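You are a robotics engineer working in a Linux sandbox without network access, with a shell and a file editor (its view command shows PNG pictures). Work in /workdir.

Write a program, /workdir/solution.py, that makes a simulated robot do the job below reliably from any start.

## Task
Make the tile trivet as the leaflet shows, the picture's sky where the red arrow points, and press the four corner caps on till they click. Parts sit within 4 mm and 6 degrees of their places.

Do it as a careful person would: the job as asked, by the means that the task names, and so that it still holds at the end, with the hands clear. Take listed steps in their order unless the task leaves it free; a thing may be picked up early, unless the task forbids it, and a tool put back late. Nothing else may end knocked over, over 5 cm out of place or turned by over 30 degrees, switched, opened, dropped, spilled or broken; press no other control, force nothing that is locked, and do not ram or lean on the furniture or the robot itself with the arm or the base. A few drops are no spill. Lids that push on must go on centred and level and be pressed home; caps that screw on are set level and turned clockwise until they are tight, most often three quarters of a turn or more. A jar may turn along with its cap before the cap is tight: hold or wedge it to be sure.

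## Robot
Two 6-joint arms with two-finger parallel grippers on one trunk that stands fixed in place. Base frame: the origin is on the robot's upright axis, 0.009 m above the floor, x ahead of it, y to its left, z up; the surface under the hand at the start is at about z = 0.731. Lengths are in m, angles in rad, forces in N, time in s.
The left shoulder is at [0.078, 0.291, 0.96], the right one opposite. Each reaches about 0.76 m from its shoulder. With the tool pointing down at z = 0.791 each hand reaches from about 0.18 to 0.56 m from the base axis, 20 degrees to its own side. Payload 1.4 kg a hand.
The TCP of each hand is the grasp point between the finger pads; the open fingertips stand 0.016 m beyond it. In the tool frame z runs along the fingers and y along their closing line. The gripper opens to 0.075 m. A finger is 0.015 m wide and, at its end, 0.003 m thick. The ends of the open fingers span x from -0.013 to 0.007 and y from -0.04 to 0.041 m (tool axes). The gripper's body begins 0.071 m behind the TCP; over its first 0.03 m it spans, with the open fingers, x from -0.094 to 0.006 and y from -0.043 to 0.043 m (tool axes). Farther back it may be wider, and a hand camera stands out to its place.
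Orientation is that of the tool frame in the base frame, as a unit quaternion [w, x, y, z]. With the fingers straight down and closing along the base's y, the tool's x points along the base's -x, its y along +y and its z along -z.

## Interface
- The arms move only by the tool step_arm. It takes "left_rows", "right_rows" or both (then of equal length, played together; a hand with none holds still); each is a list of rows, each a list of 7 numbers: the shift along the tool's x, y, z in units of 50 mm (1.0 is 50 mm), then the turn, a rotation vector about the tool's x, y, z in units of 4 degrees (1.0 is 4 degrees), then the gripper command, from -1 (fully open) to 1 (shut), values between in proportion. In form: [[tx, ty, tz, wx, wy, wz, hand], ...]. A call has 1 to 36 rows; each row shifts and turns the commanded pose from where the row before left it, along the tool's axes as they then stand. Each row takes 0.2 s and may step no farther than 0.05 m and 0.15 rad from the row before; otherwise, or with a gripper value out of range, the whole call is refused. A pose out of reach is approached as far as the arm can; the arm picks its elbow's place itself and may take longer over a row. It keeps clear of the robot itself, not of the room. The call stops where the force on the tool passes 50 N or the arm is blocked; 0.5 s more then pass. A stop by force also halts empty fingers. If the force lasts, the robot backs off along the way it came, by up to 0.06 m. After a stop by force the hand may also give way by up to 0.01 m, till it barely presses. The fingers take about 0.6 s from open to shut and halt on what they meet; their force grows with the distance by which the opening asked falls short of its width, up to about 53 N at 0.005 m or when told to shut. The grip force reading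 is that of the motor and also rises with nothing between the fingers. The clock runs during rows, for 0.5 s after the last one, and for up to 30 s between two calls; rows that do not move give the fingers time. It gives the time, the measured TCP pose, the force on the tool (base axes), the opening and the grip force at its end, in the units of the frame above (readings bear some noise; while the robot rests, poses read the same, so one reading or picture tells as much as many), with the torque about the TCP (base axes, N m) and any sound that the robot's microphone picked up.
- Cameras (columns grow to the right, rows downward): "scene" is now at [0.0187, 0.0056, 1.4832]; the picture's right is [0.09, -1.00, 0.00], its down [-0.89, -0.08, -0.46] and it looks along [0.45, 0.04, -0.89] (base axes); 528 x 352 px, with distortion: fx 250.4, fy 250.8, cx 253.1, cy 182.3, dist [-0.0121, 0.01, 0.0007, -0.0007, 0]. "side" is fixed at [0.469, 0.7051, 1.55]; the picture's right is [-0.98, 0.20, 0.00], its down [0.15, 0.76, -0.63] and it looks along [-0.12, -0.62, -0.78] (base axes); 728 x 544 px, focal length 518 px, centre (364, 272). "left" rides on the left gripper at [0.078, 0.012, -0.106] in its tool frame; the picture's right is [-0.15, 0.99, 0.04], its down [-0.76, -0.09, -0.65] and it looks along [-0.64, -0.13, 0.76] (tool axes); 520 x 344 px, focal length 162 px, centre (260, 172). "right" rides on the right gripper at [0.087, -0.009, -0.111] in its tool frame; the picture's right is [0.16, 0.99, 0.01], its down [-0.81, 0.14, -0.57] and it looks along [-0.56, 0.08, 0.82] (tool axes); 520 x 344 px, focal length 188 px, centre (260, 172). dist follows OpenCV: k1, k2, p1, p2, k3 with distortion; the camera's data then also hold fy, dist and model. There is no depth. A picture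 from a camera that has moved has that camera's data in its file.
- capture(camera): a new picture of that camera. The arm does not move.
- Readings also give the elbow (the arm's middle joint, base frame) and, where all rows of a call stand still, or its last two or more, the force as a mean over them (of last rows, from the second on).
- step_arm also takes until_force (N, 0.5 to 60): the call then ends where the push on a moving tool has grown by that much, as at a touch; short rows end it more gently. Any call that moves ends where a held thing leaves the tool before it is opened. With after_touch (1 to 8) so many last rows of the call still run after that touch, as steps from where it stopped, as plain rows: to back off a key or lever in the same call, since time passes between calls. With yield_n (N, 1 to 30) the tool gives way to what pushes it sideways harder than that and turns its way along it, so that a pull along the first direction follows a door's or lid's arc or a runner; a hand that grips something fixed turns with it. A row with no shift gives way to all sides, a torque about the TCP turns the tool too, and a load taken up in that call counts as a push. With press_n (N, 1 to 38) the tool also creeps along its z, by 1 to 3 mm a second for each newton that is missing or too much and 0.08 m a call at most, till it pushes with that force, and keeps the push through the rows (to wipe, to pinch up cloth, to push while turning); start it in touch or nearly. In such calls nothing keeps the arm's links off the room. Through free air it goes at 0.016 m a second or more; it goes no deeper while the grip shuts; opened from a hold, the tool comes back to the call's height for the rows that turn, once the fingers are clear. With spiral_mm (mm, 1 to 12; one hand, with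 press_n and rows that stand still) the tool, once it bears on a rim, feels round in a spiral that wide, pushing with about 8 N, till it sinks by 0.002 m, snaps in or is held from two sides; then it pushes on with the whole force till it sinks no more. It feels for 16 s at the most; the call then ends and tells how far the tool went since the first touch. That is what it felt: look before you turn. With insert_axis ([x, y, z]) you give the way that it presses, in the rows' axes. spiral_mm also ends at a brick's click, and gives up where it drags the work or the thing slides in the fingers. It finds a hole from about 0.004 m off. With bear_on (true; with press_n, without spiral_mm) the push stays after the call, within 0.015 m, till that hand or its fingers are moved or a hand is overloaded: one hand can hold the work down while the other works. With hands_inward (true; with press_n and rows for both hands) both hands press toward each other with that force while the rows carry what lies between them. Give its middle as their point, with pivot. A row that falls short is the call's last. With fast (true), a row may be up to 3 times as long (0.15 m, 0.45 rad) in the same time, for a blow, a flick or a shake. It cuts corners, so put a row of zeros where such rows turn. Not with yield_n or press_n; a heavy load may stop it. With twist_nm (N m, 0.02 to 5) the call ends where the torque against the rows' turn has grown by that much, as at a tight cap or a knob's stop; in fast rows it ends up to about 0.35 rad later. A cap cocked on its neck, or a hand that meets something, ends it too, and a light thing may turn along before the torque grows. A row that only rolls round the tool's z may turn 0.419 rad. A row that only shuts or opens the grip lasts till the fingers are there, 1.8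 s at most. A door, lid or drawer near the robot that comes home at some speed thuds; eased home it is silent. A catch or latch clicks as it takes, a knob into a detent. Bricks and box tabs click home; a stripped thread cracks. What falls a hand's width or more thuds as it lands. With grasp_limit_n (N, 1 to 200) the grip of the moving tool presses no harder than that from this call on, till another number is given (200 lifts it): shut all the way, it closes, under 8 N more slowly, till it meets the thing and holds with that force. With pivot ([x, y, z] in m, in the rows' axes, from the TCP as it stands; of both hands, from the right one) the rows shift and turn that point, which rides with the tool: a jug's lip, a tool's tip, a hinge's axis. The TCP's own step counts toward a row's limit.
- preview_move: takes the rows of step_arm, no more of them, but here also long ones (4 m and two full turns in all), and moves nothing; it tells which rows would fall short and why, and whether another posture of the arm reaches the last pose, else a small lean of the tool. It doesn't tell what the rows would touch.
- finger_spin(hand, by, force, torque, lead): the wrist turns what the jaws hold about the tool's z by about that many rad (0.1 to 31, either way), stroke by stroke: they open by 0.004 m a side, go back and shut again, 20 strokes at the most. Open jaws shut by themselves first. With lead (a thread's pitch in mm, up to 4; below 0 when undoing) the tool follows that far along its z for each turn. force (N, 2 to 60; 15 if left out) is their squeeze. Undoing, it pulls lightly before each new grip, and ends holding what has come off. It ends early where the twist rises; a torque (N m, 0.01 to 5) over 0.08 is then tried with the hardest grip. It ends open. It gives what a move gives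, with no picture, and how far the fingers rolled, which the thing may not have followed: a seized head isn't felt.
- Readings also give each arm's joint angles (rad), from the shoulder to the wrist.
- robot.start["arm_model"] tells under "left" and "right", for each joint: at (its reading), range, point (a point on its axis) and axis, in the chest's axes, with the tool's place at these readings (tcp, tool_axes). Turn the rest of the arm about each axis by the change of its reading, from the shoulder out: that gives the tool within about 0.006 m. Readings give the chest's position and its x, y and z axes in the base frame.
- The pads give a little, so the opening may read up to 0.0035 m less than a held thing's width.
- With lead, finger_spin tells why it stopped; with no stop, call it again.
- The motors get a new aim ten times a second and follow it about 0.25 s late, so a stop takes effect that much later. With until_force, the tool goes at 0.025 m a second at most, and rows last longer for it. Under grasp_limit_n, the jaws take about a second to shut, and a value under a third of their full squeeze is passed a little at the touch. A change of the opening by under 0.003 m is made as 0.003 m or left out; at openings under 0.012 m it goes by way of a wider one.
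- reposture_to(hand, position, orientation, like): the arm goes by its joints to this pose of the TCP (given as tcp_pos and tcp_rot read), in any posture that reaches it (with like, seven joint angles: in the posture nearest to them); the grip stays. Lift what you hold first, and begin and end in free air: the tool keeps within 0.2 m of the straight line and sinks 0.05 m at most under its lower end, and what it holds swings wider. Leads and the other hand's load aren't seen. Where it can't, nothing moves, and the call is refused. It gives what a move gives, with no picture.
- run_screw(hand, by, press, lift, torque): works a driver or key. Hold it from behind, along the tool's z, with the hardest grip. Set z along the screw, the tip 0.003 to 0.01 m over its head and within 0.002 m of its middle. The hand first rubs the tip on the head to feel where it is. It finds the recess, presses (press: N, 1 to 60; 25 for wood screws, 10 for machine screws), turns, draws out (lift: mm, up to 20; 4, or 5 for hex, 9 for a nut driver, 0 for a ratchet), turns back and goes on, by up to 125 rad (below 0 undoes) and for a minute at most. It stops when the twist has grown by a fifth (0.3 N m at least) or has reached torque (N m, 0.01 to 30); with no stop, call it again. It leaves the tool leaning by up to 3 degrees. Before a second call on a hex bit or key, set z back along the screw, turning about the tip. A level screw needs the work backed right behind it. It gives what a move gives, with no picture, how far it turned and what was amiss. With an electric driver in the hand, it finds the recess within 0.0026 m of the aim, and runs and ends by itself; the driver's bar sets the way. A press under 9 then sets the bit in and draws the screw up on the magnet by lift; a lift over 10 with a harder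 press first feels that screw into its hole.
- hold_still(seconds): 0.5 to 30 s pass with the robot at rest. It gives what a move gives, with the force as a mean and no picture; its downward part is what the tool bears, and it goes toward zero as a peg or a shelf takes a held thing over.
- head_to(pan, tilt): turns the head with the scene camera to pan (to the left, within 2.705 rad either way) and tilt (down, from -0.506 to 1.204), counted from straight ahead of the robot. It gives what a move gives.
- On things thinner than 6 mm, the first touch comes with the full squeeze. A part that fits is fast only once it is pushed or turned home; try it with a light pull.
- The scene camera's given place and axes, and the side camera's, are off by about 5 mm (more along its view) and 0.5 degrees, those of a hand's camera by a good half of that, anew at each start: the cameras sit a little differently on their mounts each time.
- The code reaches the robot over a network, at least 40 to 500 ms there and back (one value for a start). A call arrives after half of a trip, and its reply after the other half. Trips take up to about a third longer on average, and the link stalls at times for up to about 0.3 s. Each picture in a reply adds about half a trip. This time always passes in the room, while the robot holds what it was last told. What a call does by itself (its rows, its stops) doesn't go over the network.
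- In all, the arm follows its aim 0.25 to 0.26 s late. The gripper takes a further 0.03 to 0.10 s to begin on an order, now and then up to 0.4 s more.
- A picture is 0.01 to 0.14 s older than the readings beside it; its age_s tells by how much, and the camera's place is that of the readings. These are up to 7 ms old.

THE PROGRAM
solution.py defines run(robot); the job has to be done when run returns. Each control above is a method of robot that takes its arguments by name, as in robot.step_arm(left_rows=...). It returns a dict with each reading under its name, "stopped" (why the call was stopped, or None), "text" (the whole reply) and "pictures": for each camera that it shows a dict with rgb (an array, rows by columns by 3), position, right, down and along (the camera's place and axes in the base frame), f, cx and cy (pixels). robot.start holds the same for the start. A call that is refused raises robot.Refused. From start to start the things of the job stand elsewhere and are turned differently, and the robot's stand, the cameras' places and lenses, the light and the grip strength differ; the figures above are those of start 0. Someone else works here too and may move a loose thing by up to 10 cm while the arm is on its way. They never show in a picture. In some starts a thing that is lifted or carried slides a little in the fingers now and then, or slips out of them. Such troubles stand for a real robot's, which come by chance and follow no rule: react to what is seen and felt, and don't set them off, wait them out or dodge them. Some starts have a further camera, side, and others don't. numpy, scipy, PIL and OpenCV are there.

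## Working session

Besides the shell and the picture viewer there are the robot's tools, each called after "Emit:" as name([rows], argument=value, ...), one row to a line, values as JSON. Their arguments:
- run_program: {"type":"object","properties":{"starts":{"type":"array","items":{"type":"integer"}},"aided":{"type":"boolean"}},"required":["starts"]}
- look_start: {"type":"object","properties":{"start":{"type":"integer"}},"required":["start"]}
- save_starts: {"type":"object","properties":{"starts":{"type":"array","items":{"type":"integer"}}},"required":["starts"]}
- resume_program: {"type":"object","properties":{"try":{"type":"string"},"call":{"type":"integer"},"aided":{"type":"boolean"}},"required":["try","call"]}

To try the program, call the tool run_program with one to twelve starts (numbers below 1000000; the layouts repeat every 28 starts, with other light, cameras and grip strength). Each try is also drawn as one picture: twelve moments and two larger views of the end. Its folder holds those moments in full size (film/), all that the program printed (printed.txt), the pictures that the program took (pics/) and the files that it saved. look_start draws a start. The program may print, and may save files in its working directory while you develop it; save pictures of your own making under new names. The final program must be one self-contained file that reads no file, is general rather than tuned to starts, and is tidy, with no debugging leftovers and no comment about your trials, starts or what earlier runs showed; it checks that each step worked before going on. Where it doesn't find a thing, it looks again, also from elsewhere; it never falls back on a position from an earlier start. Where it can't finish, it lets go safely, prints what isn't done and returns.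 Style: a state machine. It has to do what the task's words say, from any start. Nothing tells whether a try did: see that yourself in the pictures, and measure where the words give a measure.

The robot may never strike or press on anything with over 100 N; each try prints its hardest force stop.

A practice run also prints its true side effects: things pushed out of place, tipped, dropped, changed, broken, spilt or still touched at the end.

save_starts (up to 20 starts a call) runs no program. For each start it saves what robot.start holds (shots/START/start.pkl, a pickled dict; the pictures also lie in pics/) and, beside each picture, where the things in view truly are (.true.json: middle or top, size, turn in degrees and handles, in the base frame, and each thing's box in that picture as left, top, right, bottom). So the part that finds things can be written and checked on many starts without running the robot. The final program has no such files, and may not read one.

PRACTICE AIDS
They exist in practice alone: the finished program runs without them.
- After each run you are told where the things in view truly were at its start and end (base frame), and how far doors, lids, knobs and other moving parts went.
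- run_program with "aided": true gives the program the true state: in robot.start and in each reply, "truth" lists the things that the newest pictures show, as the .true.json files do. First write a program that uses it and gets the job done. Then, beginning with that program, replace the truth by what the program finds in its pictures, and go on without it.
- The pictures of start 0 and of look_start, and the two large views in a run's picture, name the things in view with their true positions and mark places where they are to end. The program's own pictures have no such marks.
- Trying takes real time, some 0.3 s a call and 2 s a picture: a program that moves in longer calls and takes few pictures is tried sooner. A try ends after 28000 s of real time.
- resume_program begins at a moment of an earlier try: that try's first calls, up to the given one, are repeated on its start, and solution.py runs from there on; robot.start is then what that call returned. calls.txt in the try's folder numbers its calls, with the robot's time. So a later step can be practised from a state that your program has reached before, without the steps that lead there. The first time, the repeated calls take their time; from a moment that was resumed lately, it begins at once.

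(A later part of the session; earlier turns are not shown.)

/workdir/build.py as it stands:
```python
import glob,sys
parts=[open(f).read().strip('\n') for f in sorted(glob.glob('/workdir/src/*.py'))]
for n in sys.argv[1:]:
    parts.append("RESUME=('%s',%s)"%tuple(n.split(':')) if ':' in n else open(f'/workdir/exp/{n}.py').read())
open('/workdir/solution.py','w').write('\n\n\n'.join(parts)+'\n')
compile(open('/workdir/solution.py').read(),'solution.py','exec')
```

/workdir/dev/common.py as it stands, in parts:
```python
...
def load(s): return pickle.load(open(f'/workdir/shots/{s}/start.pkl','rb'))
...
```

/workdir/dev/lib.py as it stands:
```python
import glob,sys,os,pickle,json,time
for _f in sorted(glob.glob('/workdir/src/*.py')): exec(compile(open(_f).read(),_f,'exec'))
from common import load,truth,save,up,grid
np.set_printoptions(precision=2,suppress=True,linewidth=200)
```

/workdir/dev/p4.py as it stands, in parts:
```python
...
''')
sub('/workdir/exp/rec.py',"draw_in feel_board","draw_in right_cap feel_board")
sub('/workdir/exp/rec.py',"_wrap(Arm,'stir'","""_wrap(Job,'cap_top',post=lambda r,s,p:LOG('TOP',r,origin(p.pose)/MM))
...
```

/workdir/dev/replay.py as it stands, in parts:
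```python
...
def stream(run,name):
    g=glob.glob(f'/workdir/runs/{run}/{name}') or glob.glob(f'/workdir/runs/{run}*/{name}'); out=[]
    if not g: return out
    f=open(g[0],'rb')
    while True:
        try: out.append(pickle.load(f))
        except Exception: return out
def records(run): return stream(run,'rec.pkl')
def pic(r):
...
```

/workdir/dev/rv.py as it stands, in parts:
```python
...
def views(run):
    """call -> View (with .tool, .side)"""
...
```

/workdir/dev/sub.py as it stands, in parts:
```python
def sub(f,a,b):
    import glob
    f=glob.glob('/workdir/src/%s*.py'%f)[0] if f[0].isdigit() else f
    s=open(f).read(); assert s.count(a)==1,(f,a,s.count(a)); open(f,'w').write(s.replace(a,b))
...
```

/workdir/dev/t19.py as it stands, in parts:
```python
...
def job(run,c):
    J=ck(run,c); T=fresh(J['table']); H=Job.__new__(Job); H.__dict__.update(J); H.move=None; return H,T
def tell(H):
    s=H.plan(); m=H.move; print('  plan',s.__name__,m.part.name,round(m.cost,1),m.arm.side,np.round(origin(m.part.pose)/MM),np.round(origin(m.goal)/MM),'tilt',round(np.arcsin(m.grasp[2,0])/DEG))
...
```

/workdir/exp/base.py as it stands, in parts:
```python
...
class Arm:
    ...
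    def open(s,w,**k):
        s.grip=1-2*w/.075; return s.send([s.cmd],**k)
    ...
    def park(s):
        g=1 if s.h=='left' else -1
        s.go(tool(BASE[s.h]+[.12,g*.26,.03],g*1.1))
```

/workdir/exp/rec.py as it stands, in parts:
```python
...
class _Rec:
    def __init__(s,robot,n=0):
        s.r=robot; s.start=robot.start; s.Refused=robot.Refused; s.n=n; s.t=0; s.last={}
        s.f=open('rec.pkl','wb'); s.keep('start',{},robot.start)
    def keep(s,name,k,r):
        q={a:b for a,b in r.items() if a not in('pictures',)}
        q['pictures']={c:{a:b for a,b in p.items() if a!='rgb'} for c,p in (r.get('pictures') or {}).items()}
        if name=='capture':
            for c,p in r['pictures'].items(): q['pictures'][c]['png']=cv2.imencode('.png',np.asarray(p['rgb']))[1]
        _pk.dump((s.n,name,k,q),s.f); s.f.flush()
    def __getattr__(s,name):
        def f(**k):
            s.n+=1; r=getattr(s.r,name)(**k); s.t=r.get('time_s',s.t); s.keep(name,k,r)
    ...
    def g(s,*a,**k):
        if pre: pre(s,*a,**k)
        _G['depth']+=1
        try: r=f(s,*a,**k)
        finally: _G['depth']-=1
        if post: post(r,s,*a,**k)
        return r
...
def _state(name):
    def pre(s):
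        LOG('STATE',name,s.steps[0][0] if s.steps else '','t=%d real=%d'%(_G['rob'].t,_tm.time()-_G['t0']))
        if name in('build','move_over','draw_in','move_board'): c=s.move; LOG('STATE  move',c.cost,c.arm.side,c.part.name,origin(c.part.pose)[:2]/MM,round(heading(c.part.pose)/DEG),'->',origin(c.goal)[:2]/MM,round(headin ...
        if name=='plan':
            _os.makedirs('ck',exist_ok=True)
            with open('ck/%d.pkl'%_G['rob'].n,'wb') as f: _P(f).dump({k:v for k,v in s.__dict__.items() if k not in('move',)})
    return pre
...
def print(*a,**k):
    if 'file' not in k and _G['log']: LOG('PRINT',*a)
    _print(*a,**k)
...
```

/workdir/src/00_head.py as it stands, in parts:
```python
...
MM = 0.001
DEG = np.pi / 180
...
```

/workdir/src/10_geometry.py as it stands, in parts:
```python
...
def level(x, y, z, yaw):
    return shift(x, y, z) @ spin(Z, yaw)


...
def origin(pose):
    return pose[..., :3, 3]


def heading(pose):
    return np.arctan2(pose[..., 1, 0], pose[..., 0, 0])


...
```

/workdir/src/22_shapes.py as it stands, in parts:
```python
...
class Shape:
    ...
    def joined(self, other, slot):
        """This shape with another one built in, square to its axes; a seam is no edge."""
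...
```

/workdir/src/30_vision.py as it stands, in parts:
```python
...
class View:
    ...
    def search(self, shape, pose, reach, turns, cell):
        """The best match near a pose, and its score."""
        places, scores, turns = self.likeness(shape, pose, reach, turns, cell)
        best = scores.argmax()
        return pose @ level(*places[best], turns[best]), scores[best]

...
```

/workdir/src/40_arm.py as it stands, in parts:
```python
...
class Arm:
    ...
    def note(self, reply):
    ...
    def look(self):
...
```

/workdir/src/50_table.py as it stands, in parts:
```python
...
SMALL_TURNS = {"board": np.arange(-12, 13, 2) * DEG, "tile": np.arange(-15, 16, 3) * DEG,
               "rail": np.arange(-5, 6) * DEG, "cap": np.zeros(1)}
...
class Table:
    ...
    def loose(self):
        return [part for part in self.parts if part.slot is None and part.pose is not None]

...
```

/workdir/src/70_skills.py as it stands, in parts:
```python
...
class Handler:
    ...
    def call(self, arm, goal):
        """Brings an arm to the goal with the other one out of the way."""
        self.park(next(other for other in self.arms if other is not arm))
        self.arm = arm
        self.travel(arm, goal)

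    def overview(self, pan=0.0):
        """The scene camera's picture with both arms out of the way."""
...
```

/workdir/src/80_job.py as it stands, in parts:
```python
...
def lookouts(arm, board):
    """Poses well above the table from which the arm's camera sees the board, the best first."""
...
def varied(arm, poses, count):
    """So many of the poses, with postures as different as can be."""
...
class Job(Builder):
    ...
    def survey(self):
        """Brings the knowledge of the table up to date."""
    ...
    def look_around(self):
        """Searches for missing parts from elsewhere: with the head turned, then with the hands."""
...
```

```bash
cd /workdir && cat dev/t19.py dev/show.py dev/sub.py exp/e10.py exp/e11.py exp/e12.py; cat lg sb; ls runs | tail -15; ./lg 037_start1076 236 330 | cut -c1-220 | head -120
```

```text
from t7 import *
def job(run,c):
    J=ck(run,c); T=fresh(J['table']); H=Job.__new__(Job); H.__dict__.update(J); H.move=None; return H,T
def tell(H):
    s=H.plan(); m=H.move; print('  plan',s.__name__,m.part.name,round(m.cost,1),m.arm.side,np.round(origin(m.part.pose)/MM),np.round(origin(m.goal)/MM),'tilt',round(np.arcsin(m.grasp[2,0])/DEG))
def where(p,T): return p.name,None if p.pose is None else (np.round((origin(p.pose)-UP*T.height)/MM),np.round(p.pose[2,:2]/DEG),round(float(p.score),2))
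if __name__=='__main__':
  for c,v,sh,b in pickle.load(open('s15.pkl','rb')):
    if v.side!='scene': p,s=v.brass_on(sh,b); print(c,np.round(carried(inverse(b),p[None])/MM),round(s,2))
  V=views('028_start6'); H,T=job('028_start6',1402)
  for c in 1380,1391,1402,1405,1421,2148: p,s=V[c].brass_on(T.board.shape,T.board.pose); print(c,np.round(carried(inverse(T.board.pose),p[None])/MM),round(s,2))
  V=views('028_start4'); H,T=job('028_start4',820); T.review(V[840],False); T.discover([V[840]],GOOD_LIKENESS)
  print([where(p,T) for p in T.parts[5:7]]); tell(H)
  for c in 876,878,892: H.locate(V[c],T.parts[5],.025,1.1); print(where(T.parts[5],T))
  tell(H)
  V=views('028_start7'); H,T=job('028_start7',1313); tell(H); cap=T.loose()[0]
  T.review(V[1329],False); T.discover([V[1329]],GOOD_LIKENESS); print(where(cap,T))
  T.discover([V[c] for c in (1335,1333,1331,1340,1345,1348,1351,1356,1359,1362)],FAIR_LIKENESS); print(where(cap,T)); tell(H)
  H.locate(V[1376],cap,.025,1.1); print(where(cap,T)); tell(H)
"""show.py RUN:call[:x0,y0,x1,y1] ... -> v/a.png (3 columns of 520x344)"""
from rv import *
ims=[];C={}
for a in sys.argv[1:]:
    a=a.split(':'); run=a[0] or run
    if run not in C: C[run]={n:pic(r)[1]['rgb'] for n,name,k,r in records(run) if name=='capture' and any(':%d'%n in b for b in sys.argv)}
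    im=np.asarray(C[run][int(a[1])])
    if len(a)>2: x0,y0,x1,y1=map(int,a[2].split(',')); im=im[y0:y1,x0:x1]
    im=cv2.resize(im,(520,344),interpolation=cv2.INTER_CUBIC); cv2.putText(im,a[1],(4,16),0,.55,(255,255,0),2); ims.append(im)
n=min(3,len(ims)); ims+=[0*ims[0]]*(-len(ims)%n)
cv2.imwrite('/workdir/v/a.png',np.vstack([np.hstack(ims[i:i+n]) for i in range(0,len(ims),n)])[...,::-1])
def sub(f,a,b):
    import glob
    f=glob.glob('/workdir/src/%s*.py'%f)[0] if f[0].isdigit() else f
    s=open(f).read(); assert s.count(a)==1,(f,a,s.count(a)); open(f,'w').write(s.replace(a,b))
def span(f,a,b,new):
    import glob
    f=glob.glob('/workdir/src/%s*.py'%f)[0] if f[0].isdigit() else f
    s=open(f).read(); assert s.count(a)==1,(f,a,s.count(a)); i=s.index(a); j=s.index(b,i+1) if b else len(s); open(f,'w').write(s[:i]+new+s[j:])
# ---- practice only: let parts fall over the board, to test the recovery
_rng=np.random.default_rng(); _dropped=set()
_build=Job.build
def build(s):
    _,arm,part,_,goal=s.move
    last_rail=part.shape.kind=='rail' and len(s.steps)==5
    if part in _dropped or part.shape.kind=='rail' or _rng.random()>(0.65 if part.shape.kind=='tile' else 1):
        _dropped.add(part); return _build(s)
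    _dropped.add(part); s.pick(s.move)
    r=_rng.choice([0.006,0.02,0.05]); off=level(*_rng.normal(0,r,2),0,_rng.normal(0,10*r))
    g=raised(goal@off@inverse(arm.hold),0.04)
    if not arm.reaches(g): g=raised(goal@inverse(arm.hold),0.04)
    s.travel(arm,g); arm.grip(arm.width+0.01)
    LOG('DROP',part.name,origin(off)/MM,heading(off)/DEG)
    raise Setback('drop')
Job.build=build
_p2=print
def print(*a,**k):
    if 'file' in k or not str(a[0]).startswith('Setback'): _p2(*a,**k)
    else: LOG('PRINT',*a)
# ---- practice only: tumble a cap on the table and right it again
_rng=np.random.default_rng()
def _trial(s):
    T=s.table
    while s.ungauged: s.feel_board()
    s.survey()
    s.steps=s.steps[-4:]
    cap=min(s.wanted(),key=lambda p:easiest_grasp(T,p,p.pose[None])[0])
    for n in range(9):
        try:
            others=[T.board]+[p for p in T.loose() if p is not cap]
            room=depth_inside(T.top&~T.area(others,0)&(MAP_X>0.2))
            P=level(*combinations(np.arange(.3,.5,.02),np.arange(-.5,.5,.02)),T.height,0.)
            P=P[np.argsort(-room[map_cells(origin(P))])[:12]]; LOG('ROOM',room[map_cells(origin(P))][[0,-1]]/MM)
            g=grasps_for(cap.shape,False)[0]
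            m=cheapest(best_of(cap,a,grasp_costs(T,a,cap,cap.pose[None],False)+grasp_costs(T,a,cap,P,False),P,g) for a in T.arms)
            s.pick(m); a=m.arm
            for _ in range(200):
                goal=raised(m.goal,_rng.uniform(.02,.05))@spin(Z,_rng.uniform(0,7))@spin(X,_rng.uniform(0.3,1.3) if n%3 else 0.1)@spin(Z,_rng.uniform(0,7))@inverse(a.hold)
                if effort(T,T.relief(cap),a,goal[None],.02)[0]<2: break
            s.travel(a,goal); a.grip(a.width+.01); LOG('DROP',origin(m.goal)/MM); a.load=a.hold=None; s.rise(.04); cap.pose=None
            for k in range(6):
                if s.survey()==s.look_around: s.look_around()
                if cap.pose is None: LOG('PRINT lost'); return
                s.maybe_fallen=[cap]; s.move=Move(0,a,cap,None,None)
                if s.right_cap()==s.build: LOG('PRINT upright'); break
                try: s.move_over()
                except Setback as e: LOG('PRINT',e); s.recover()
        except Setback as e: LOG('PRINT',e); s.recover(); s.survey()
        T.vain_tries.clear()
        if cap.pose is None: break
    s.overview()
Job.plan=_trial
# ---- practice only: let caps fall, to test the recovery
_rng=np.random.default_rng(); _dropped=[]
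_build=Job.build
def build(s):
    _,arm,part,_,goal=s.move
    if part.shape.kind!='cap' or len(s.steps) in _dropped: return _build(s)
    _dropped.append(len(s.steps)); s.pick(s.move)
    for _ in range(100):
        to=origin(s.table.board.pose@shift(_rng.uniform(-.13,.13),_rng.uniform(-.1,.1))) if _rng.random()<.7 else origin(goal)+_rng.normal(0,.003,3)
        g=shift(*(to-origin(goal))[:2],0.036)@goal@inverse(arm.hold)
        if arm.reaches(g): break
    s.travel(arm,g); arm.grip(arm.width+0.01)
    LOG('DROP',origin(inverse(s.table.board.pose)@arm.pose@arm.hold)/MM)
    raise Setback('drop')
Job.build=build
_p2=print
def print(*a,**k):
    if 'file' in k or not str(a[0]).startswith('Setback'): _p2(*a,**k)
    else: LOG('PRINT',*a)
#!/bin/bash
# lg RUN from to [grep]
awk -v a=${2:-0} -v b=${3:-99999} '$1>=a && $1<=b' /workdir/runs/$1/log.txt | sed 's/  */ /g; s/\[ /[/g; s/ \]/]/g; s/-0\.\([] ]\)/0\1/g; s/\.\([] ]\)/\1/g' | grep -E "${4:-.}" | cut -c1-200
#!/bin/bash
# sb RUNPREFIX : setbacks per try
for d in runs/$1*; do r=$(basename $d); echo -n "== $r snaps $(grep -c 'heard: snap' $d/log.txt): "; ./lg $r 0 99999 PRINT | sed -E 's/PRINT (Setback: )?//; s/tile ([1-4]) of row ([1-3])/t\1r\2/g; s/the //g; s/ is not where it was seen/ notthere/; s/stopped in row.*held thing left.*/SLIP/; s/something is in hand.s way/blocked/; s/hand does not get over/notover/' | cut -c1-60 | tr '\n' ';'; echo; done
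032_start66
032_start67
032_start80
037_start1004
037_start1008
037_start1021
037_start1030
037_start1037
037_start1054
037_start1057
037_start1067
037_start1069
037_start1075
037_start1076
037_start1078
236 go [1.7 -1.5 1.6] left [-1 1.4 0.1] [0.1 0 -0.2]
237 go [-1 1.4 -13.9] left [0.5 -1.4 2.3] [0.1 -0.1 0]
238 go [0.5 -1.4 2.3] left [0.4 0.9 -2.2] [-0.3 0 -0.1]
239 go [0.4 0.9 -2.2] left [0.4 -1 2.7] [-0.1 -0.3 -0.1]
240 go [0.4 -1 2.7] left [-0.6 -0.8 -1.5] [0.4 0 0.3]
241 nudge [0 0 -24] -> [1.3 -2.1 -14.6] [-0.1 -0.7 0.1] [-1.2 -0.6 3.6]
242 go [0 0 25] left [1.2 -1.9 11.7] [-0.3 -0.9 0]
243 go [1.2 -1.9 11.7] left [-0.3 1.1 -3.7] [0.2 0.4 0]
243 GAP left 0.58
243 STATE survey long rail t=387 real=540
243 travel left [200 560 976] [1.1 0.2 1.6 1.3 0 0]
245 go [-2.4 -2.1 0.6] left [1.1 0.5 0.4] [0.1 0 0.1]
246 fit board [-1.9 1.6 0 0 0 -0.1] 0.82
246 STATE plan long rail t=394 real=547
246 STATE build long rail t=394 real=548
246 STATE move 0.23 right long rail [257 -61] -90 -> [428.1 -145] -167 tilt -0.0
246 pick
246 travel right [257 -99.6 808.3] [0.9 0.4 2.1 0.6 0 0.7]
248 go [1.4 -0.2 -1.8] left [-0.2 1 0.7] [-0.1 -0.4 0]
249 search rail [0 3 0] 0.8
249 fit rail [0.3 0.5 0.8 0 0.1 0] 0.96
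249 fit rail [0 0 0.2 0 0 0] 0.96
249 fit rail [0 0 0.2 0 0 0] 0.96
250 go [1.3 2.2 -24.8] left [0 -1 -1.7] [0.1 0 0]
251 search rail [0 1.5 0] 0.74
251 fit rail [-0.3 -0.4 0.3 0 0 0] 0.95
252 go [0.1 -0.7 -20.8] left [-0.2 -0.1 1.2] [-0.1 0.1 -0.1]
253 go [-0.2 -0.1 1.2] left [0.8 0.1 0.6] [0.2 0.1 0]
254 grip 0.0 18.6 [-0.1 -0.3 -0.2]
255 go [0 0 20] left [-0.2 -0.4 -0.5] [-0.3 0.3 0.1]
256 fit rail [-0.3 -0.3 0 0 0.5 -0.5] 0.92
256 fit rail [-0.3 -0.3 0 0 0.5 -0.5] 0.92
256 travel right [390.3 -153.4 811.8] [0.4 0.7 1.6 0.8 0 -0.2]
257 !! stopped in row 12 (right hand): the held thing left the tool; the commanded pose is now the measured one []
257 PRINT Setback: stopped in row 12 (right hand): the held thing left the tool; the commanded pose is now the measured one
257 STATE recover long rail t=412 real=563
257 let_go
258 grip 6.0 6.0 [0 0 0]
259 go [0 0 25] left [0.6 0.2 1.1] [0 -0.4 0]
259 STATE survey long rail t=414 real=564
259 travel right [200 -560 976] [-1 0.2 1.6 1.3 -0.1 -0.1]
261 go [1.1 0.3 2.9] left [0.1 0.6 -0.5] [0.2 0 -0.2]
262 fit board [-1.8 1.5 0 0 0 0] 0.76
262 FOUND 1 0.68 long rail none
262 STATE look_around long rail t=418 real=578
268 FOUND 3 0.68 long rail none
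268 view_board
269 grip 0.0 0.0 [0 -0.4 0.4]
270 travel right [398 -40 946.8] [0.9 0.5 1.3 1 -0.4 0.8]
272 go [1.1 -1.2 -1.6] left [1.3 -0.2 -0.7] [0.1 0 0.3]
273 travel right [200 -560 976] [-1 0.2 1.6 1.3 -0.1 -0.1]
275 go [1 0.5 1.8] left [0.7 -0.5 -0.5] [0 0 -0.2]
275 travel left [320 580 891.3] [0.9 0.6 1.4 1.1 0 0.3]
277 go [-1.9 2.7 2.5] left [-1.7 -0.7 0.4] [0.2 0.2 -0.1]
278 travel left [320 360 891.3] [0.3 0.1 2 0.9 0 0.8]
280 go [0.2 0.3 -1] left [0.4 0.2 0.2] [-0.1 0 -0.3]
281 travel left [320 120 891.3] [-0.5 0.2 2 0.9 0 1.6]
283 go [0.2 -1.5 2] left [0.5 0.7 -0.2] [0.3 0.1 -0.1]
284 travel left [200 560 976] [1.1 0.2 1.6 1.3 0 0]
286 go [1.4 1.3 2.6] left [0.9 -0.5 -0.9] [0 -0.1 0]
286 travel right [320 -580 891.3] [-0.8 0.6 1.4 1.1 -0.1 -0.4]
288 go [-1.2 -2.1 -0.2] left [-0.2 0.7 0.6] [0.1 0 -0.3]
289 travel right [320 -360 891.3] [-0.3 0.1 2 0.9 -0.1 -0.9]
291 go [-1.5 1.5 -0.3] left [0.8 0.5 -0.4] [-0.1 0.6 0]
292 travel right [320 -120 891.3] [0.5 0.2 1.9 1 0 -1.7]
294 go [1.2 -0.7 1.8] left [0.9 -0.4 0.6] [-0.4 -0.1 -0.1]
295 FOUND 10 0.5 long rail 287,10,0 -76 0.50
295 STATE plan long rail t=485 real=721
295 STATE move_over long rail t=485 real=721
295 STATE move 4.7 left long rail [287.7 10.4] -77 -> [340 120] 45 tilt -0.0
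295 pick
295 travel right [200 -560 976] [-1 0.2 1.6 1.3 -0.1 -0.1]
297 go [1.2 0 2.2] left [0 -0.1 -0.9] [0 0 0.2]
297 travel left [281.7 36.5 808.3] [-0.9 0.6 1.8 0.7 0 -0.4]
299 go [1.4 -0.3 1.7] left [-1.4 -0.7 -0.5] [0.1 0 0]
300 search rail [24 -1.5 0] 0.37
300 fit rail [0 1.6 0.1 0 0 0.3] 0.18
300 search rail [-33 0 1] 0.32
300 fit rail [-0.9 -0.5 0.6 0 0 0] 0.32
300 search rail [-13.5 0 1] 0.34
300 fit rail [1.1 0.6 0 0 0 -0.5] 0.41
300 search rail [-25.5 0 1] 0.33
300 fit rail [0.1 0 -0.1 0 0 -0.2] 0.38
300 search rail [-19.5 0 1] 0.34
300 fit rail [-0.1 -0.1 -0.1 0 0 -0.2] 0.39
300 PRINT Setback: the long rail is not where it was seen
300 STATE recover long rail t=526 real=745
300 let_go
301 grip 34.0 34.0 [0.1 0.5 0]
302 go [0 0 25] left [0.5 -0.9 0.9] [-0.2 0 0.1]
302 STATE survey long rail t=530 real=747
302 travel left [200 560 976] [1.1 0.2 1.6 1.3 0 0]
304 go [0.9 0.3 0.5] left [0.3 -0.1 -0.4] [0.1 0 0.2]
305 fit board [-3 1.6 0 0 0 0] 0.75
305 FOUND 1 0.68 long rail none
305 STATE look_around long rail t=537 real=761
311 FOUND 3 0.68 long rail none
311 view_board
312 grip 0.0 0.0 [0 -0.1 0]
313 travel right [398 -40.1 946.8] [0.9 0.5 1.3 1 -0.4 0.8]
315 go [0.2 -0.2 0.5] left [0.6 -0.3 -0.2] [0.1 -0.2 0.1]
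316 travel right [200 -560 976] [-1 0.2 1.6 1.3 -0.1 -0.1]
318 go [0.1 0.6 2.3] left [1.3 -1.1 -0.2] [0 -0.2 -0.2]
318 travel left [320 580 891.3] [0.9 0.6 1.4 1.1 0 0.3]
320 go [-1.8 2.2 0.6] left [-0.5 -1 0.4] [-0.1 0.1 -0.2]
321 travel left [320 360 891.3] [0.3 0.1 2 0.9 0 0.8]
323 go [-0.9 1.2 -0.7] left [-0.1 0.3 -0.5] [0 0.1 0.1]
324 travel left [320 120 891.3] [-0.5 0.2 2 0.9 0 1.6]
326 go [2.4 -1 2.9] left [1 0.1 1.6] [0.4 0 -0.1]
327 travel left [200 560 976] [1.1 0.2 1.6 1.3 0 0]
329 go [1.5 -0.6 1.3] left [-0.3 0.1 -1] [-0.1 0 -0.1]
329 travel right [320 -580 891.3] [-0.8 0.6 1.4 1.1 -0.1 -0.4]
```

```bash
cd /workdir && python - <<'E'
import sys; sys.path.insert(0,'dev')
from sub import sub
sub('/workdir/exp/rec.py',"s.f=open('rec.pkl','wb'); s.keep","s.k=0; s.f=open('rec.pkl','wb'); s.keep")
sub('/workdir/exp/rec.py',"        _pk.dump((s.n,name,k,q),s.f); s.f.flush()\n","        _pk.dump((s.n,name,k,q),s.f); s.f.flush()\n        if s.f.tell()>25e6: s.k+=1; s.f=open('rec.pkl.%02d'%s.k,'wb')\n")
sub('/workdir/dev/replay.py',"""    f=open(g[0],'rb')
    while True:
        try: out.append(pickle.load(f))
        except Exception: return out
""","""    for n in [g[0]]+sorted(glob.glob(g[0]+'.*')):
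        f=open(n,'rb')
        while True:
            try: out.append(pickle.load(f))
            except Exception: break
    return out
""")
E
cat > exp/e13.py <<'E'
def after_resume(s):
    T=s.table
    for p in T.loose():
        if p.name=='long rail' and p.score<0.55: p.pose=p.sighting=None
    s.survey(); s.look_around()
    b=T.board.pose
    for arm in s.arms:
        s.park(arm)
        for pose in varied(arm,lookouts(arm,b),4):
            s.call(arm,pose); arm.look()
    s.overview()
E
python build.py rec e13 037_start1076:295; cat dev/t7.py dev/rv.py | head -60; df -h /workdir | tail -1
```

```text
from rv import *
import sys
def fresh(T):
    N=Table(T.arms,T.unit/MM,T.board.pose); T.board.shape=N.board.shape
    for p,q in zip(T.parts,N.parts):
        p.shape=q.shape; p.__dict__.setdefault('sighting',p.pose)
        if p.slot is not None: T.board.shape=T.board.shape.joined(p.shape,p.slot)
    for k,v in N.__dict__.items(): T.__dict__.setdefault(k,v)
    T.find_fixtures(); return T
if __name__=='__main__':
  for run,calls,name in ('023_start13',(715,717,725,727,739,741,759,699,701),'tile 4 of row 2'),('018_start13',(577,579,596,598),'tile 1 of row 2'):
    V=views(run)
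    for c in calls:
        J=ck(run,c); T=fresh(J['table']); p=[p for p in T.parts if p.name==name][0]; v=V[c]
        H=Job.__new__(Job); H.__dict__.update(J); H.ungauged=[]; t=time.time(); n=len(T.rests(p))
        try: H.locate(v,p,0.025)
        except Setback as e: print(c,e); continue
        q=p.pose; print(c,n,np.round((origin(q)-UP*T.height)/MM),np.round(q[2,:2]/DEG),'%.1fs'%(time.time()-t),end=' ')
        if run[:3]=='023':
            s=H.plan(); m=H.move; print(s.__name__,round(m.cost,1),np.round(easiest_grasp(T,p,q[None]),1),np.round(origin(inverse(T.board.pose)@q)/MM),np.round(origin(inverse(T.board.pose)@m.goal)/MM),end='')
        print()
from lib import *
from replay import records,pic,stream,dots
class _L(pickle.Unpickler):
    def persistent_load(s,i): return None if i=='robot' else globals()[i]
def ck(run,n=None):
    fs=sorted(glob.glob(f'/workdir/runs/{run}/ck/*.pkl'),key=lambda f:int(os.path.basename(f)[:-4]))
    if n: fs=[f for f in fs if int(os.path.basename(f)[:-4])<=n][-1:] or fs
    return _L(open(fs[0],'rb')).load()
class Cam:
    def capture(s,camera): return {'pictures':{camera:s.p}}
def views(run):
    """call -> View (with .tool, .side)"""
    J=ck(run); arms={a.side:a for a in J['arms']}; out={}; cam=Cam()
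    for n,name,k,r in records(run):
        if name=='step_arm':
            for s,a in arms.items():
                if s+'_rows' in k: a.note(r)
        if name=='capture':
            c,cam.p=pic(r)
            if c in arms: a=arms[c]; a.robot=cam; v=a.look(); v.tool=a.pose; v.width=a.width
            else: v=View(cam.p,camera_pose(cam.p)@J['scene_error'])
            v.side=c; v.truth=r.get('truth'); out[n]=v
    return out
def rect(v,plane,x0,x1,y0,y1,unit,k=8,tick=5):
    im=v.from_above(plane,np.arange(x0,x1,1/k)*unit,-np.arange(-y1,-y0,1/k)*unit)[0].clip(0,255).astype(np.uint8)
    for x in range(-(-x0//tick)*tick,x1,tick):
        for y in range(-(-y0//tick)*tick,y1,tick): cv2.circle(im,((x-x0)*k,(y1-y)*k),2 if x%10==0 and y%10==0 else 1,(0,255,0),-1)
        if x%10==0: cv2.putText(im,str(x),((x-x0)*k-12,12),0,.4,(255,255,0))
    return im
def over(v,items,crop=(0,0,520,344),z=2):
    im=up(v.rgb.astype(np.uint8)[crop[1]:crop[3],crop[0]:crop[2]],z)
    for i,(sh,p) in enumerate(items):
        P=carried(p,sh.edges_from(origin(inverse(p)@v.pose))[:,:3]); dots(im,v.pixels(P)[v.shows(P)],np.array(crop),z,[(0,255,0),(0,200,255),(255,0,255)][i%3])
    return im
/dev/vda        252G   16G   66G  20% /
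```

Emit:
resume_program(try="037_start1076", call=295, aided=true)

```text
start 1076: the program crashed; ended at 486 s after 0 calls; force stops 0; side effects: none; picture: runs/038_start1076/film.png
truly, at the start (base frame, m): trivet board middle [0.509, -0.063, 0.761], turned 166.0 degrees; short rail middle [0.398, 0.225, 0.75], turned -82.0 degrees; long rail middle [0.266, -0.059, 0.75], turned -90.0 degrees; short rail middle [0.365, -0.415, 0.75], turned -77.0 degrees; long rail middle [0.357, -0.051, 0.75], turned -101.0 degrees; sun tile middle [0.487, -0.275, 0.748], turned 5.0 degrees; cloud tile middle [0.427, -0.378, 0.748], turned 134.0 degrees; balloon tile middle [0.681, 0.274, 0.748], turned 113.0 degrees; birds tile middle [0.549, 0.108, 0.748], turned 92.0 degrees; peak tile middle [0.324, -0.564, 0.748], turned 87.0 degrees; ridge tile middle [0.573, 0.215, 0.748], turned 13.0 degrees; basket tile middle [0.516, -0.414, 0.748], turned 53.0 degrees; house tile middle [0.495, 0.193, 0.748], turned -97.0 degrees; swan tile middle [0.556, -0.317, 0.748], turned -106.0 degrees; boat tile middle [0.653, 0.148, 0.748], turned -1.0 degrees; fir tile middle [0.279, -0.369, 0.748], turned -180.0 degrees
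truly, at the end (base frame, m): trivet board middle [0.419, -0.064, 0.761], turned -167.0 degrees; short rail middle [0.317, -0.088, 0.764], turned -77.0 degrees; long rail middle [0.386, -0.11, 0.773], turned -144.0 degrees; short rail middle [0.522, -0.041, 0.764], turned -77.0 degrees; long rail middle [0.489, -0.519, 0.75], turned -151.0 degrees; sun tile middle [0.487, -0.275, 0.748], turned 5.0 degrees; cloud tile middle [0.427, -0.378, 0.748], turned 134.0 degrees; balloon tile middle [0.681, 0.274, 0.748], turned 113.0 degrees; birds tile middle [0.549, 0.108, 0.748], turned 92.0 degrees; peak tile middle [0.324, -0.564, 0.748], turned 87.0 degrees; ridge tile middle [0.573, 0.215, 0.748], turned 13.0 degrees; basket tile middle [0.516, -0.414, 0.748], turned 53.0 degrees; house tile middle [0.495, 0.193, 0.748], turned -97.0 degrees; swan tile middle [0.556, -0.317, 0.748], turned -106.0 degrees; boat tile middle [0.653, 0.148, 0.748], turned -1.0 degrees; fir tile middle [0.279, -0.369, 0.748], turned -180.0 degrees
Traceback (most recent call last):
  File "solution.py", line 2260, in run
    job.__dict__.update(_L(open('/workdir/runs/%s/ck/%d.pkl'%RESUME,'rb')).load())
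                           ~~~~^^^^^^^^^^^^^^^^^^^^^^^^^^^^^^^^^^^^^^^^^^
FileNotFoundError: [Errno 2] No such file or directory: '/workdir/runs/037_start1076/ck/295.pkl'
```

```bash
cd /workdir && ls -la runs/037_start1076 runs/037_start1075 runs/038_start1076; ls runs/037_start1076/ck | sort -n | tr '\n' ' '; for d in runs/037*; do echo $d $(ls $d/ck 2>/dev/null | wc -l); done
```

```text
runs/037_start1075:
total 4580
drwxr-xr-x   3 agent agent    4096 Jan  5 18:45 .
drwxr-xr-x 113 agent agent    4096 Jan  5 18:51 ..
-rw-r--r--   1 agent agent   28949 Jan  1  1970 calls.txt
drwxr-xr-x   2 agent agent    4096 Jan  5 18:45 ck
-rw-r--r--   1 agent agent 1228036 Jan  1  1970 film.png
-rw-r--r--   1 agent agent 3026106 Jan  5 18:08 fits.pkl
-rw-r--r--   1 agent agent  140162 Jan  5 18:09 log.txt
-rw-r--r--   1 agent agent  124356 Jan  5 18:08 looks.pkl
-rw-r--r--   1 agent agent     312 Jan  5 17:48 printed.txt
-rw-r--r--   1 agent agent  113789 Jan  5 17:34 solution.py

runs/037_start1076:
total 5908
drwxr-xr-x   3 agent agent    4096 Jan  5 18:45 .
drwxr-xr-x 113 agent agent    4096 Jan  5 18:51 ..
-rw-r--r--   1 agent agent   38733 Jan  1  1970 calls.txt
drwxr-xr-x   2 agent agent    4096 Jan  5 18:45 ck
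-rw-r--r--   1 agent agent 1334553 Jan  1  1970 film.png
-rw-r--r--   1 agent agent 4174923 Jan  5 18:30 fits.pkl
-rw-r--r--   1 agent agent  181050 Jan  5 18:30 log.txt
-rw-r--r--   1 agent agent  178710 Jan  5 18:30 looks.pkl
-rw-r--r--   1 agent agent    1099 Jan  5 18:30 printed.txt
-rw-r--r--   1 agent agent  113789 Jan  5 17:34 solution.py

runs/038_start1076:
total 1544
drwxr-xr-x   4 agent agent    4096 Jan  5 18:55 .
drwxr-xr-x 113 agent agent    4096 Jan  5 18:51 ..
-rw-r--r--   1 agent agent    5921 Jan  1  1970 calls.txt
drwxr-xr-x   2 agent agent    4096 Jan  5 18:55 film
-rw-r--r--   1 agent agent 1427492 Jan  1  1970 film.png
-rw-r--r--   1 agent agent       0 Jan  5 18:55 log.txt
drwxr-xr-x   2 agent agent    4096 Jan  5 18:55 pics
-rw-r--r--   1 agent agent     546 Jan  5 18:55 printed.txt
-rw-r--r--   1 agent agent    5243 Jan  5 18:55 rec.pkl
-rw-r--r--   1 agent agent  114234 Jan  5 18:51 solution.py
89.pkl 101.pkl 113.pkl 135.pkl 150.pkl 166.pkl runs/037_start1004 4
runs/037_start1008 3
runs/037_start1021 5
runs/037_start1030 4
runs/037_start1037 6
runs/037_start1054 7
runs/037_start1057 4
runs/037_start1067 5
runs/037_start1069 9
runs/037_start1075 4
runs/037_start1076 6
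runs/037_start1078 7
```

```bash
cd /workdir && ./lg 037_start1076 160 250 STATE; cat > exp/e13.py <<'E'
def after_resume(s):
    T=s.table
    for a in s.arms: a.note(s.robot.start); a.opening=a.width; a.lead*=0
    while s.steps[0][0]=='short rail':
        p=[q for q in T.parts if q.name=='short rail' and q.slot is None][0]; slot=s.steps[0][1][0]
        s.done.append((s.steps.pop(0),p,T.board.shape)); p.slot=slot; T.board.shape=T.board.shape.joined(p.shape,slot)
    s.setbacks=1
    s.survey(); s.look_around()
    b=T.board.pose
    for arm in s.arms:
        s.park(arm)
        for pose in varied(arm,lookouts(arm,b),4):
            s.call(arm,pose); arm.look()
    s.overview(); _state('plan')(s)
E
python build.py rec e13 037_start1076:166
```

```text
163 STATE survey short rail t=295 real=451
166 STATE plan short rail t=303 real=458
166 STATE build short rail t=303 real=458
166 STATE move 0.54 right short rail [353.4 -411.1] -77 -> [513.3 -42.7] -77 tilt 10.0
204 STATE survey short rail t=342 real=496
207 STATE plan short rail t=347 real=501
207 STATE build short rail t=347 real=501
207 STATE move 0.05 left short rail [386.5 219] -82 -> [308.7 -88.3] -77 tilt -0.0
243 STATE survey long rail t=387 real=540
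246 STATE plan long rail t=394 real=547
246 STATE build long rail t=394 real=548
246 STATE move 0.23 right long rail [257 -61] -90 -> [428.1 -145] -167 tilt -0.0
```

Emit:
resume_program(try="037_start1076", call=295, aided=true)

```text
start 1076: the program ran to its end; ended at 638 s after 71 calls; force stops 0; side effects: none; picture: runs/039_start1076/film.png
truly, at the start (base frame, m): trivet board middle [0.509, -0.063, 0.761], turned 166.0 degrees; short rail middle [0.398, 0.225, 0.75], turned -82.0 degrees; long rail middle [0.266, -0.059, 0.75], turned -90.0 degrees; short rail middle [0.365, -0.415, 0.75], turned -77.0 degrees; long rail middle [0.357, -0.051, 0.75], turned -101.0 degrees; sun tile middle [0.487, -0.275, 0.748], turned 5.0 degrees; cloud tile middle [0.427, -0.378, 0.748], turned 134.0 degrees; balloon tile middle [0.681, 0.274, 0.748], turned 113.0 degrees; birds tile middle [0.549, 0.108, 0.748], turned 92.0 degrees; peak tile middle [0.324, -0.564, 0.748], turned 87.0 degrees; ridge tile middle [0.573, 0.215, 0.748], turned 13.0 degrees; basket tile middle [0.516, -0.414, 0.748], turned 53.0 degrees; house tile middle [0.495, 0.193, 0.748], turned -97.0 degrees; swan tile middle [0.556, -0.317, 0.748], turned -106.0 degrees; boat tile middle [0.653, 0.148, 0.748], turned -1.0 degrees; fir tile middle [0.279, -0.369, 0.748], turned -180.0 degrees
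truly, at the end (base frame, m): trivet board middle [0.419, -0.064, 0.761], turned -167.0 degrees; short rail middle [0.317, -0.088, 0.764], turned -77.0 degrees; long rail middle [0.386, -0.11, 0.773], turned -144.0 degrees; short rail middle [0.522, -0.041, 0.764], turned -77.0 degrees; long rail middle [0.489, -0.519, 0.75], turned -151.0 degrees; sun tile middle [0.487, -0.275, 0.748], turned 5.0 degrees; cloud tile middle [0.427, -0.378, 0.748], turned 134.0 degrees; balloon tile middle [0.681, 0.274, 0.748], turned 113.0 degrees; birds tile middle [0.549, 0.108, 0.748], turned 92.0 degrees; peak tile middle [0.324, -0.564, 0.748], turned 87.0 degrees; ridge tile middle [0.573, 0.215, 0.748], turned 13.0 degrees; basket tile middle [0.516, -0.414, 0.748], turned 53.0 degrees; house tile middle [0.495, 0.193, 0.748], turned -97.0 degrees; swan tile middle [0.556, -0.317, 0.748], turned -106.0 degrees; boat tile middle [0.653, 0.148, 0.748], turned -1.0 degrees; fir tile middle [0.279, -0.369, 0.748], turned -180.0 degrees
```

```bash
cd /workdir/dev && python - <<'E'
from rv import *
print([(n,k['camera']) for n,name,k,r in records('039_start1076') if name=='capture'])
E
../lg 039_start1076 0 999 'FOUND|fit board|STATE'
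```

```text
[(169, 'scene'), (171, 'scene'), (173, 'scene'), (175, 'scene'), (177, 'right'), (180, 'right'), (185, 'left'), (188, 'left'), (191, 'left'), (196, 'right'), (199, 'right'), (202, 'right'), (204, 'left'), (209, 'left'), (212, 'left'), (215, 'left'), (218, 'left'), (220, 'right'), (225, 'right'), (228, 'right'), (231, 'right'), (234, 'right'), (237, 'scene')]
166 STATE survey long rail t=0 real=0
169 fit board [-2.7 1.6 0 0 0 0.1] 0.75
169 FOUND 1 0.68 long rail none
169 STATE look_around long rail t=490 real=11
175 FOUND 3 0.68 long rail none
202 FOUND 10 0.5 long rail 205,118,0 85 0.50
237 STATE plan long rail t=637 real=170
```

```bash
cd /workdir/dev && python show.py 039_start1076:169 :169:200,120,356,223 :180 :209 :215 :228
```

```text
(no output)
```

View /workdir/v/a.png

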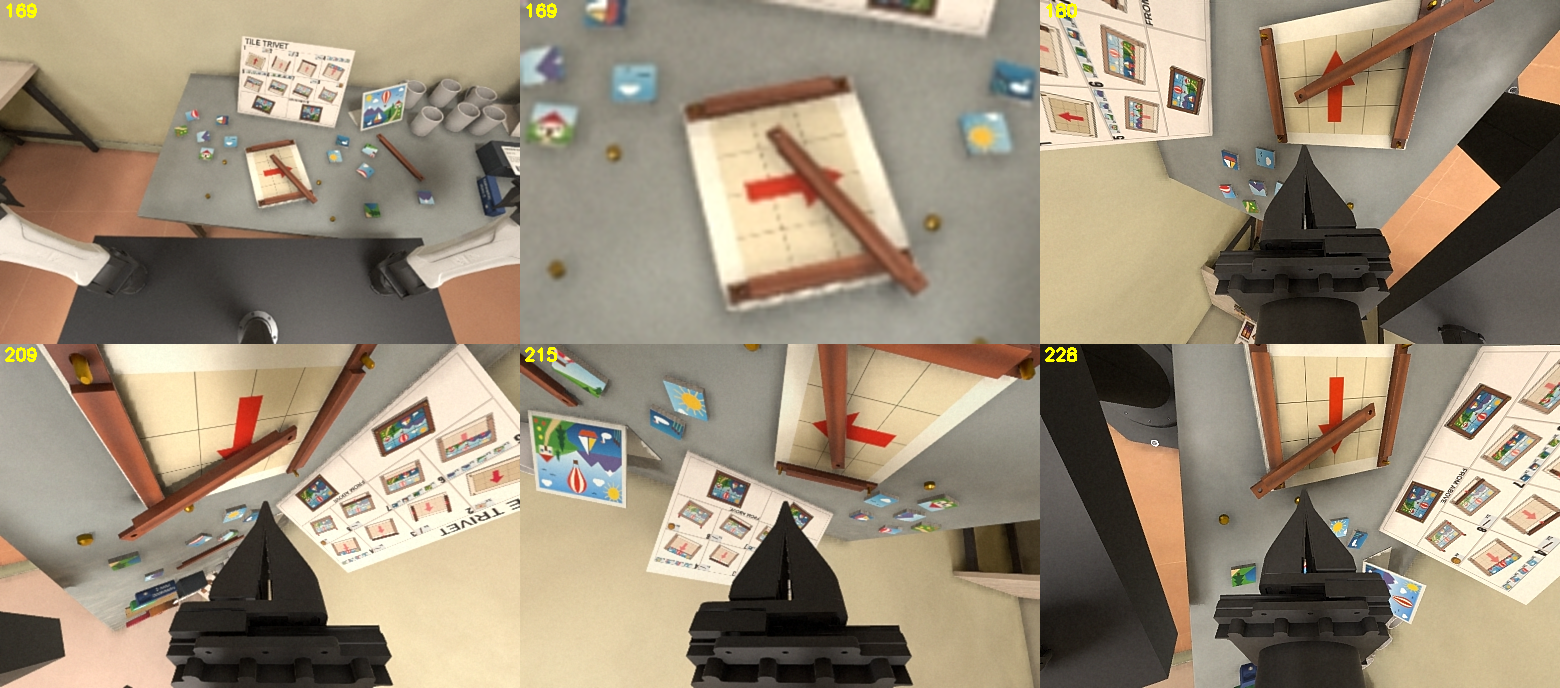

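```bash
cd /workdir/dev && cat lib.py common.py | head -50; cat > u1.py <<'E'
from t19 import *
V=views('039_start1076'); H,T=job('039_start1076',999)
sh=[p for p in T.parts if p.name=='long rail'][0].shape
print(T.height,T.board.pose[:3,3])
for c in 169,171,173,180,202,209,212,215,218,225,228,231,234:
    v=V[c]
    for z in 0,.014,.024:
        p,s=v.search(sh,level(.378,-.11,T.height+z,36*DEG),.03,SMALL_TURNS['rail'],3*MM); print(c,z,np.round(origin(p)/MM),round(heading(p)/DEG),round(s,2),end=' | ')
    print()
E
python u1.py
```

```text
import glob,sys,os,pickle,json,time
for _f in sorted(glob.glob('/workdir/src/*.py')): exec(compile(open(_f).read(),_f,'exec'))
from common import load,truth,save,up,grid
np.set_printoptions(precision=2,suppress=True,linewidth=200)
import pickle, json, glob, numpy as np, cv2
def load(s): return pickle.load(open(f'/workdir/shots/{s}/start.pkl','rb'))
def truth(s):
    T={}
    for f in glob.glob(f'/workdir/shots/{s}/pics/*.true.json'):
        for t in json.load(open(f))['things']:
            T[(t['name'],tuple(t['centre']))]=t
    return list(T.values())
def save(n,im): cv2.imwrite(f'/workdir/v/{n}.png',np.ascontiguousarray(im[...,::-1]) if im.ndim==3 else im)
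def up(im,k,i=cv2.INTER_CUBIC): return cv2.resize(im,None,fx=k,fy=k,interpolation=i)
def grid(ims,n):
    h=max(i.shape[0] for i in ims); w=max(i.shape[1] for i in ims)
    r=(len(ims)+n-1)//n
    o=np.zeros((r*h,n*w,3),np.uint8)
    for k,i in enumerate(ims):
        if i.ndim==2: i=np.dstack([i]*3)
        o[k//n*h:k//n*h+i.shape[0],k%n*w:k%n*w+i.shape[1]]=i
    return o
0.7452760583096012 [ 0.41 -0.07  0.76]
169 0 [ 386. -116.  745.] 37 0.58 | 169 0.014 [ 380. -112.  759.] 37 0.58 | 169 0.024 [ 374. -109.  769.] 37 0.58 | 
171 0 [ 387. -118.  745.] 37 0.58 | 171 0.014 [ 379. -117.  759.] 37 0.58 | 171 0.024 [ 376. -112.  769.] 37 0.57 | 
173 0 [ 387. -107.  745.] 37 0.57 | 173 0.014 [ 380. -108.  759.] 37 0.57 | 173 0.024 [ 374. -105.  769.] 37 0.57 | 
180 0 [ 385. -109.  745.] 35 0.46 | 180 0.014 [ 380. -112.  759.] 35 0.46 | 180 0.024 [ 377. -114.  769.] 36 0.45 | 
202 0 [ 388. -114.  745.] 37 0.5 | 202 0.014 [ 377. -114.  759.] 37 0.56 | 202 0.024 [ 371. -111.  769.] 37 0.55 | 
209 0 [ 391. -123.  745.] 40 0.4 | 209 0.014 [ 378. -110.  759.] 40 0.4 | 209 0.024 [ 365. -108.  769.] 41 0.43 | 
212 0 [ 387. -122.  745.] 37 0.49 | 212 0.014 [ 367. -125.  759.] 40 0.53 | 212 0.024 [ 371. -111.  769.] 40 0.59 | 
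215 0 [ 396. -104.  745.] 37 0.43 | 215 0.014 [ 377. -114.  759.] 37 0.43 | 215 0.024 [ 365. -123.  769.] 37 0.42 | 
218 0 [ 390. -116.  745.] 37 0.49 | 218 0.014 [ 377. -114.  759.] 37 0.5 | 218 0.024 [ 369. -113.  769.] 37 0.5 | 
225 0 [ 383. -121.  745.] 37 0.5 | 225 0.014 [ 382. -111.  759.] 37 0.52 | 225 0.024 [ 371. -111.  769.] 39 0.55 | 
228 0 [ 384. -113.  745.] 37 0.51 | 228 0.014 [ 377. -114.  759.] 37 0.56 | 228 0.024 [ 371. -115.  769.] 37 0.54 | 
231 0 [ 393. -121.  745.] 38 0.4 | 231 0.014 [ 383. -106.  759.] 38 0.4 | 231 0.024 [ 367. -110.  769.] 41 0.44 | 
234 0 [ 385. -105.  745.] 34 0.37 | 234 0.014 [ 376. -112.  759.] 34 0.39 | 234 0.024 [ 368. -117.  769.] 34 0.39 | 
```

```bash
cd /workdir && python - <<'E'
import glob,re
for f in sorted(glob.glob('runs/*/log.txt')):
    L=open(f).read().split('\n'); mv=None; out=[]
    for i,l in enumerate(L):
        if 'STATE  move' in l: mv=l
        if 'PRINT' in l and ('held thing left' in l or 'slipped' in l):
            name=re.search(r'(left|right) (\w+ \w+|cap)',mv).group(2) if mv else '?'
            prev=[x.split()[1] for x in L[max(0,i-4):i] if len(x.split())>1 and x.split()[1] in('travel','go','nudge','stir','press','grip')]
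            nxt=[x for x in L[i:i+60] if 'FOUND' in x][:1]
            out.append('%s %s %s %s'%(l.split()[0],name[:6],prev[-1:] ,re.sub(r'.*0\.68','',nxt[0])[:40] if nxt and 'rail' in name else ''))
    if out: print(f.split('/')[1],'; '.join(out))
E
```

```text
011_start15 134 ? ['go'] 
017_start0 1022 tile 4 ['go'] 
018_start13 99 long r ['travel']  short rail 260,-452,0 67 0.86; long rai; 569 tile 1 ['travel'] ; 623 tile 1 ['travel'] ; 891 tile 1 ['grip'] 
023_start13 334 tile 2 ['grip'] ; 707 tile 4 ['travel'] 
023_start22 861 tile 2 ['travel'] 
025_start13 666 tile 1 ['travel'] 
026_start53 201 long r ['travel']  long rail 347,33,14 -85 0.75; 729 tile 3 ['grip'] 
026_start57 178 short  []  short rail 438,167,14 -9 0.90; 219 short  ['travel'] ; 857 tile 1 ['travel'] 
027_start27 317 cap ['travel'] ; 874 cap ['grip'] 
028_start4 200 short  [] ; 236 short  ['travel']  short rail 277,69,0 85 0.88; 751 tile 1 ['grip'] ; 835 tile 2 ['travel'] 
029_start4 589 tile 2 ['travel'] 
029_start9 769 tile 1 ['grip'] 
030_start9 128 ? ['travel'] 
031_start81 327 tile 3 ['grip'] ; 781 tile 2 ['travel'] 
032_start58 255 short  ['travel'] 
032_start60 123 short  ['travel']  short rail 273,41,0 -85 0.82; 875 tile 4 ['grip'] 
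032_start61 1151 cap ['travel'] 
032_start64 363 tile 3 ['travel'] 
032_start67 389 tile 1 ['grip'] ; 1130 tile 4 ['grip'] 
037_start1004 859 tile 2 ['travel'] ; 1231 cap ['travel'] 
037_start1054 331 tile 1 ['travel'] ; 810 tile 4 ['travel'] 
037_start1057 174 short  ['grip'] ; 523 tile 2 ['travel'] 
037_start1067 1020 tile 2 ['travel'] ; 1362 cap ['travel'] 
037_start1076 257 long r ['travel']  long rail none; 1157 tile 3 ['go'] 
```

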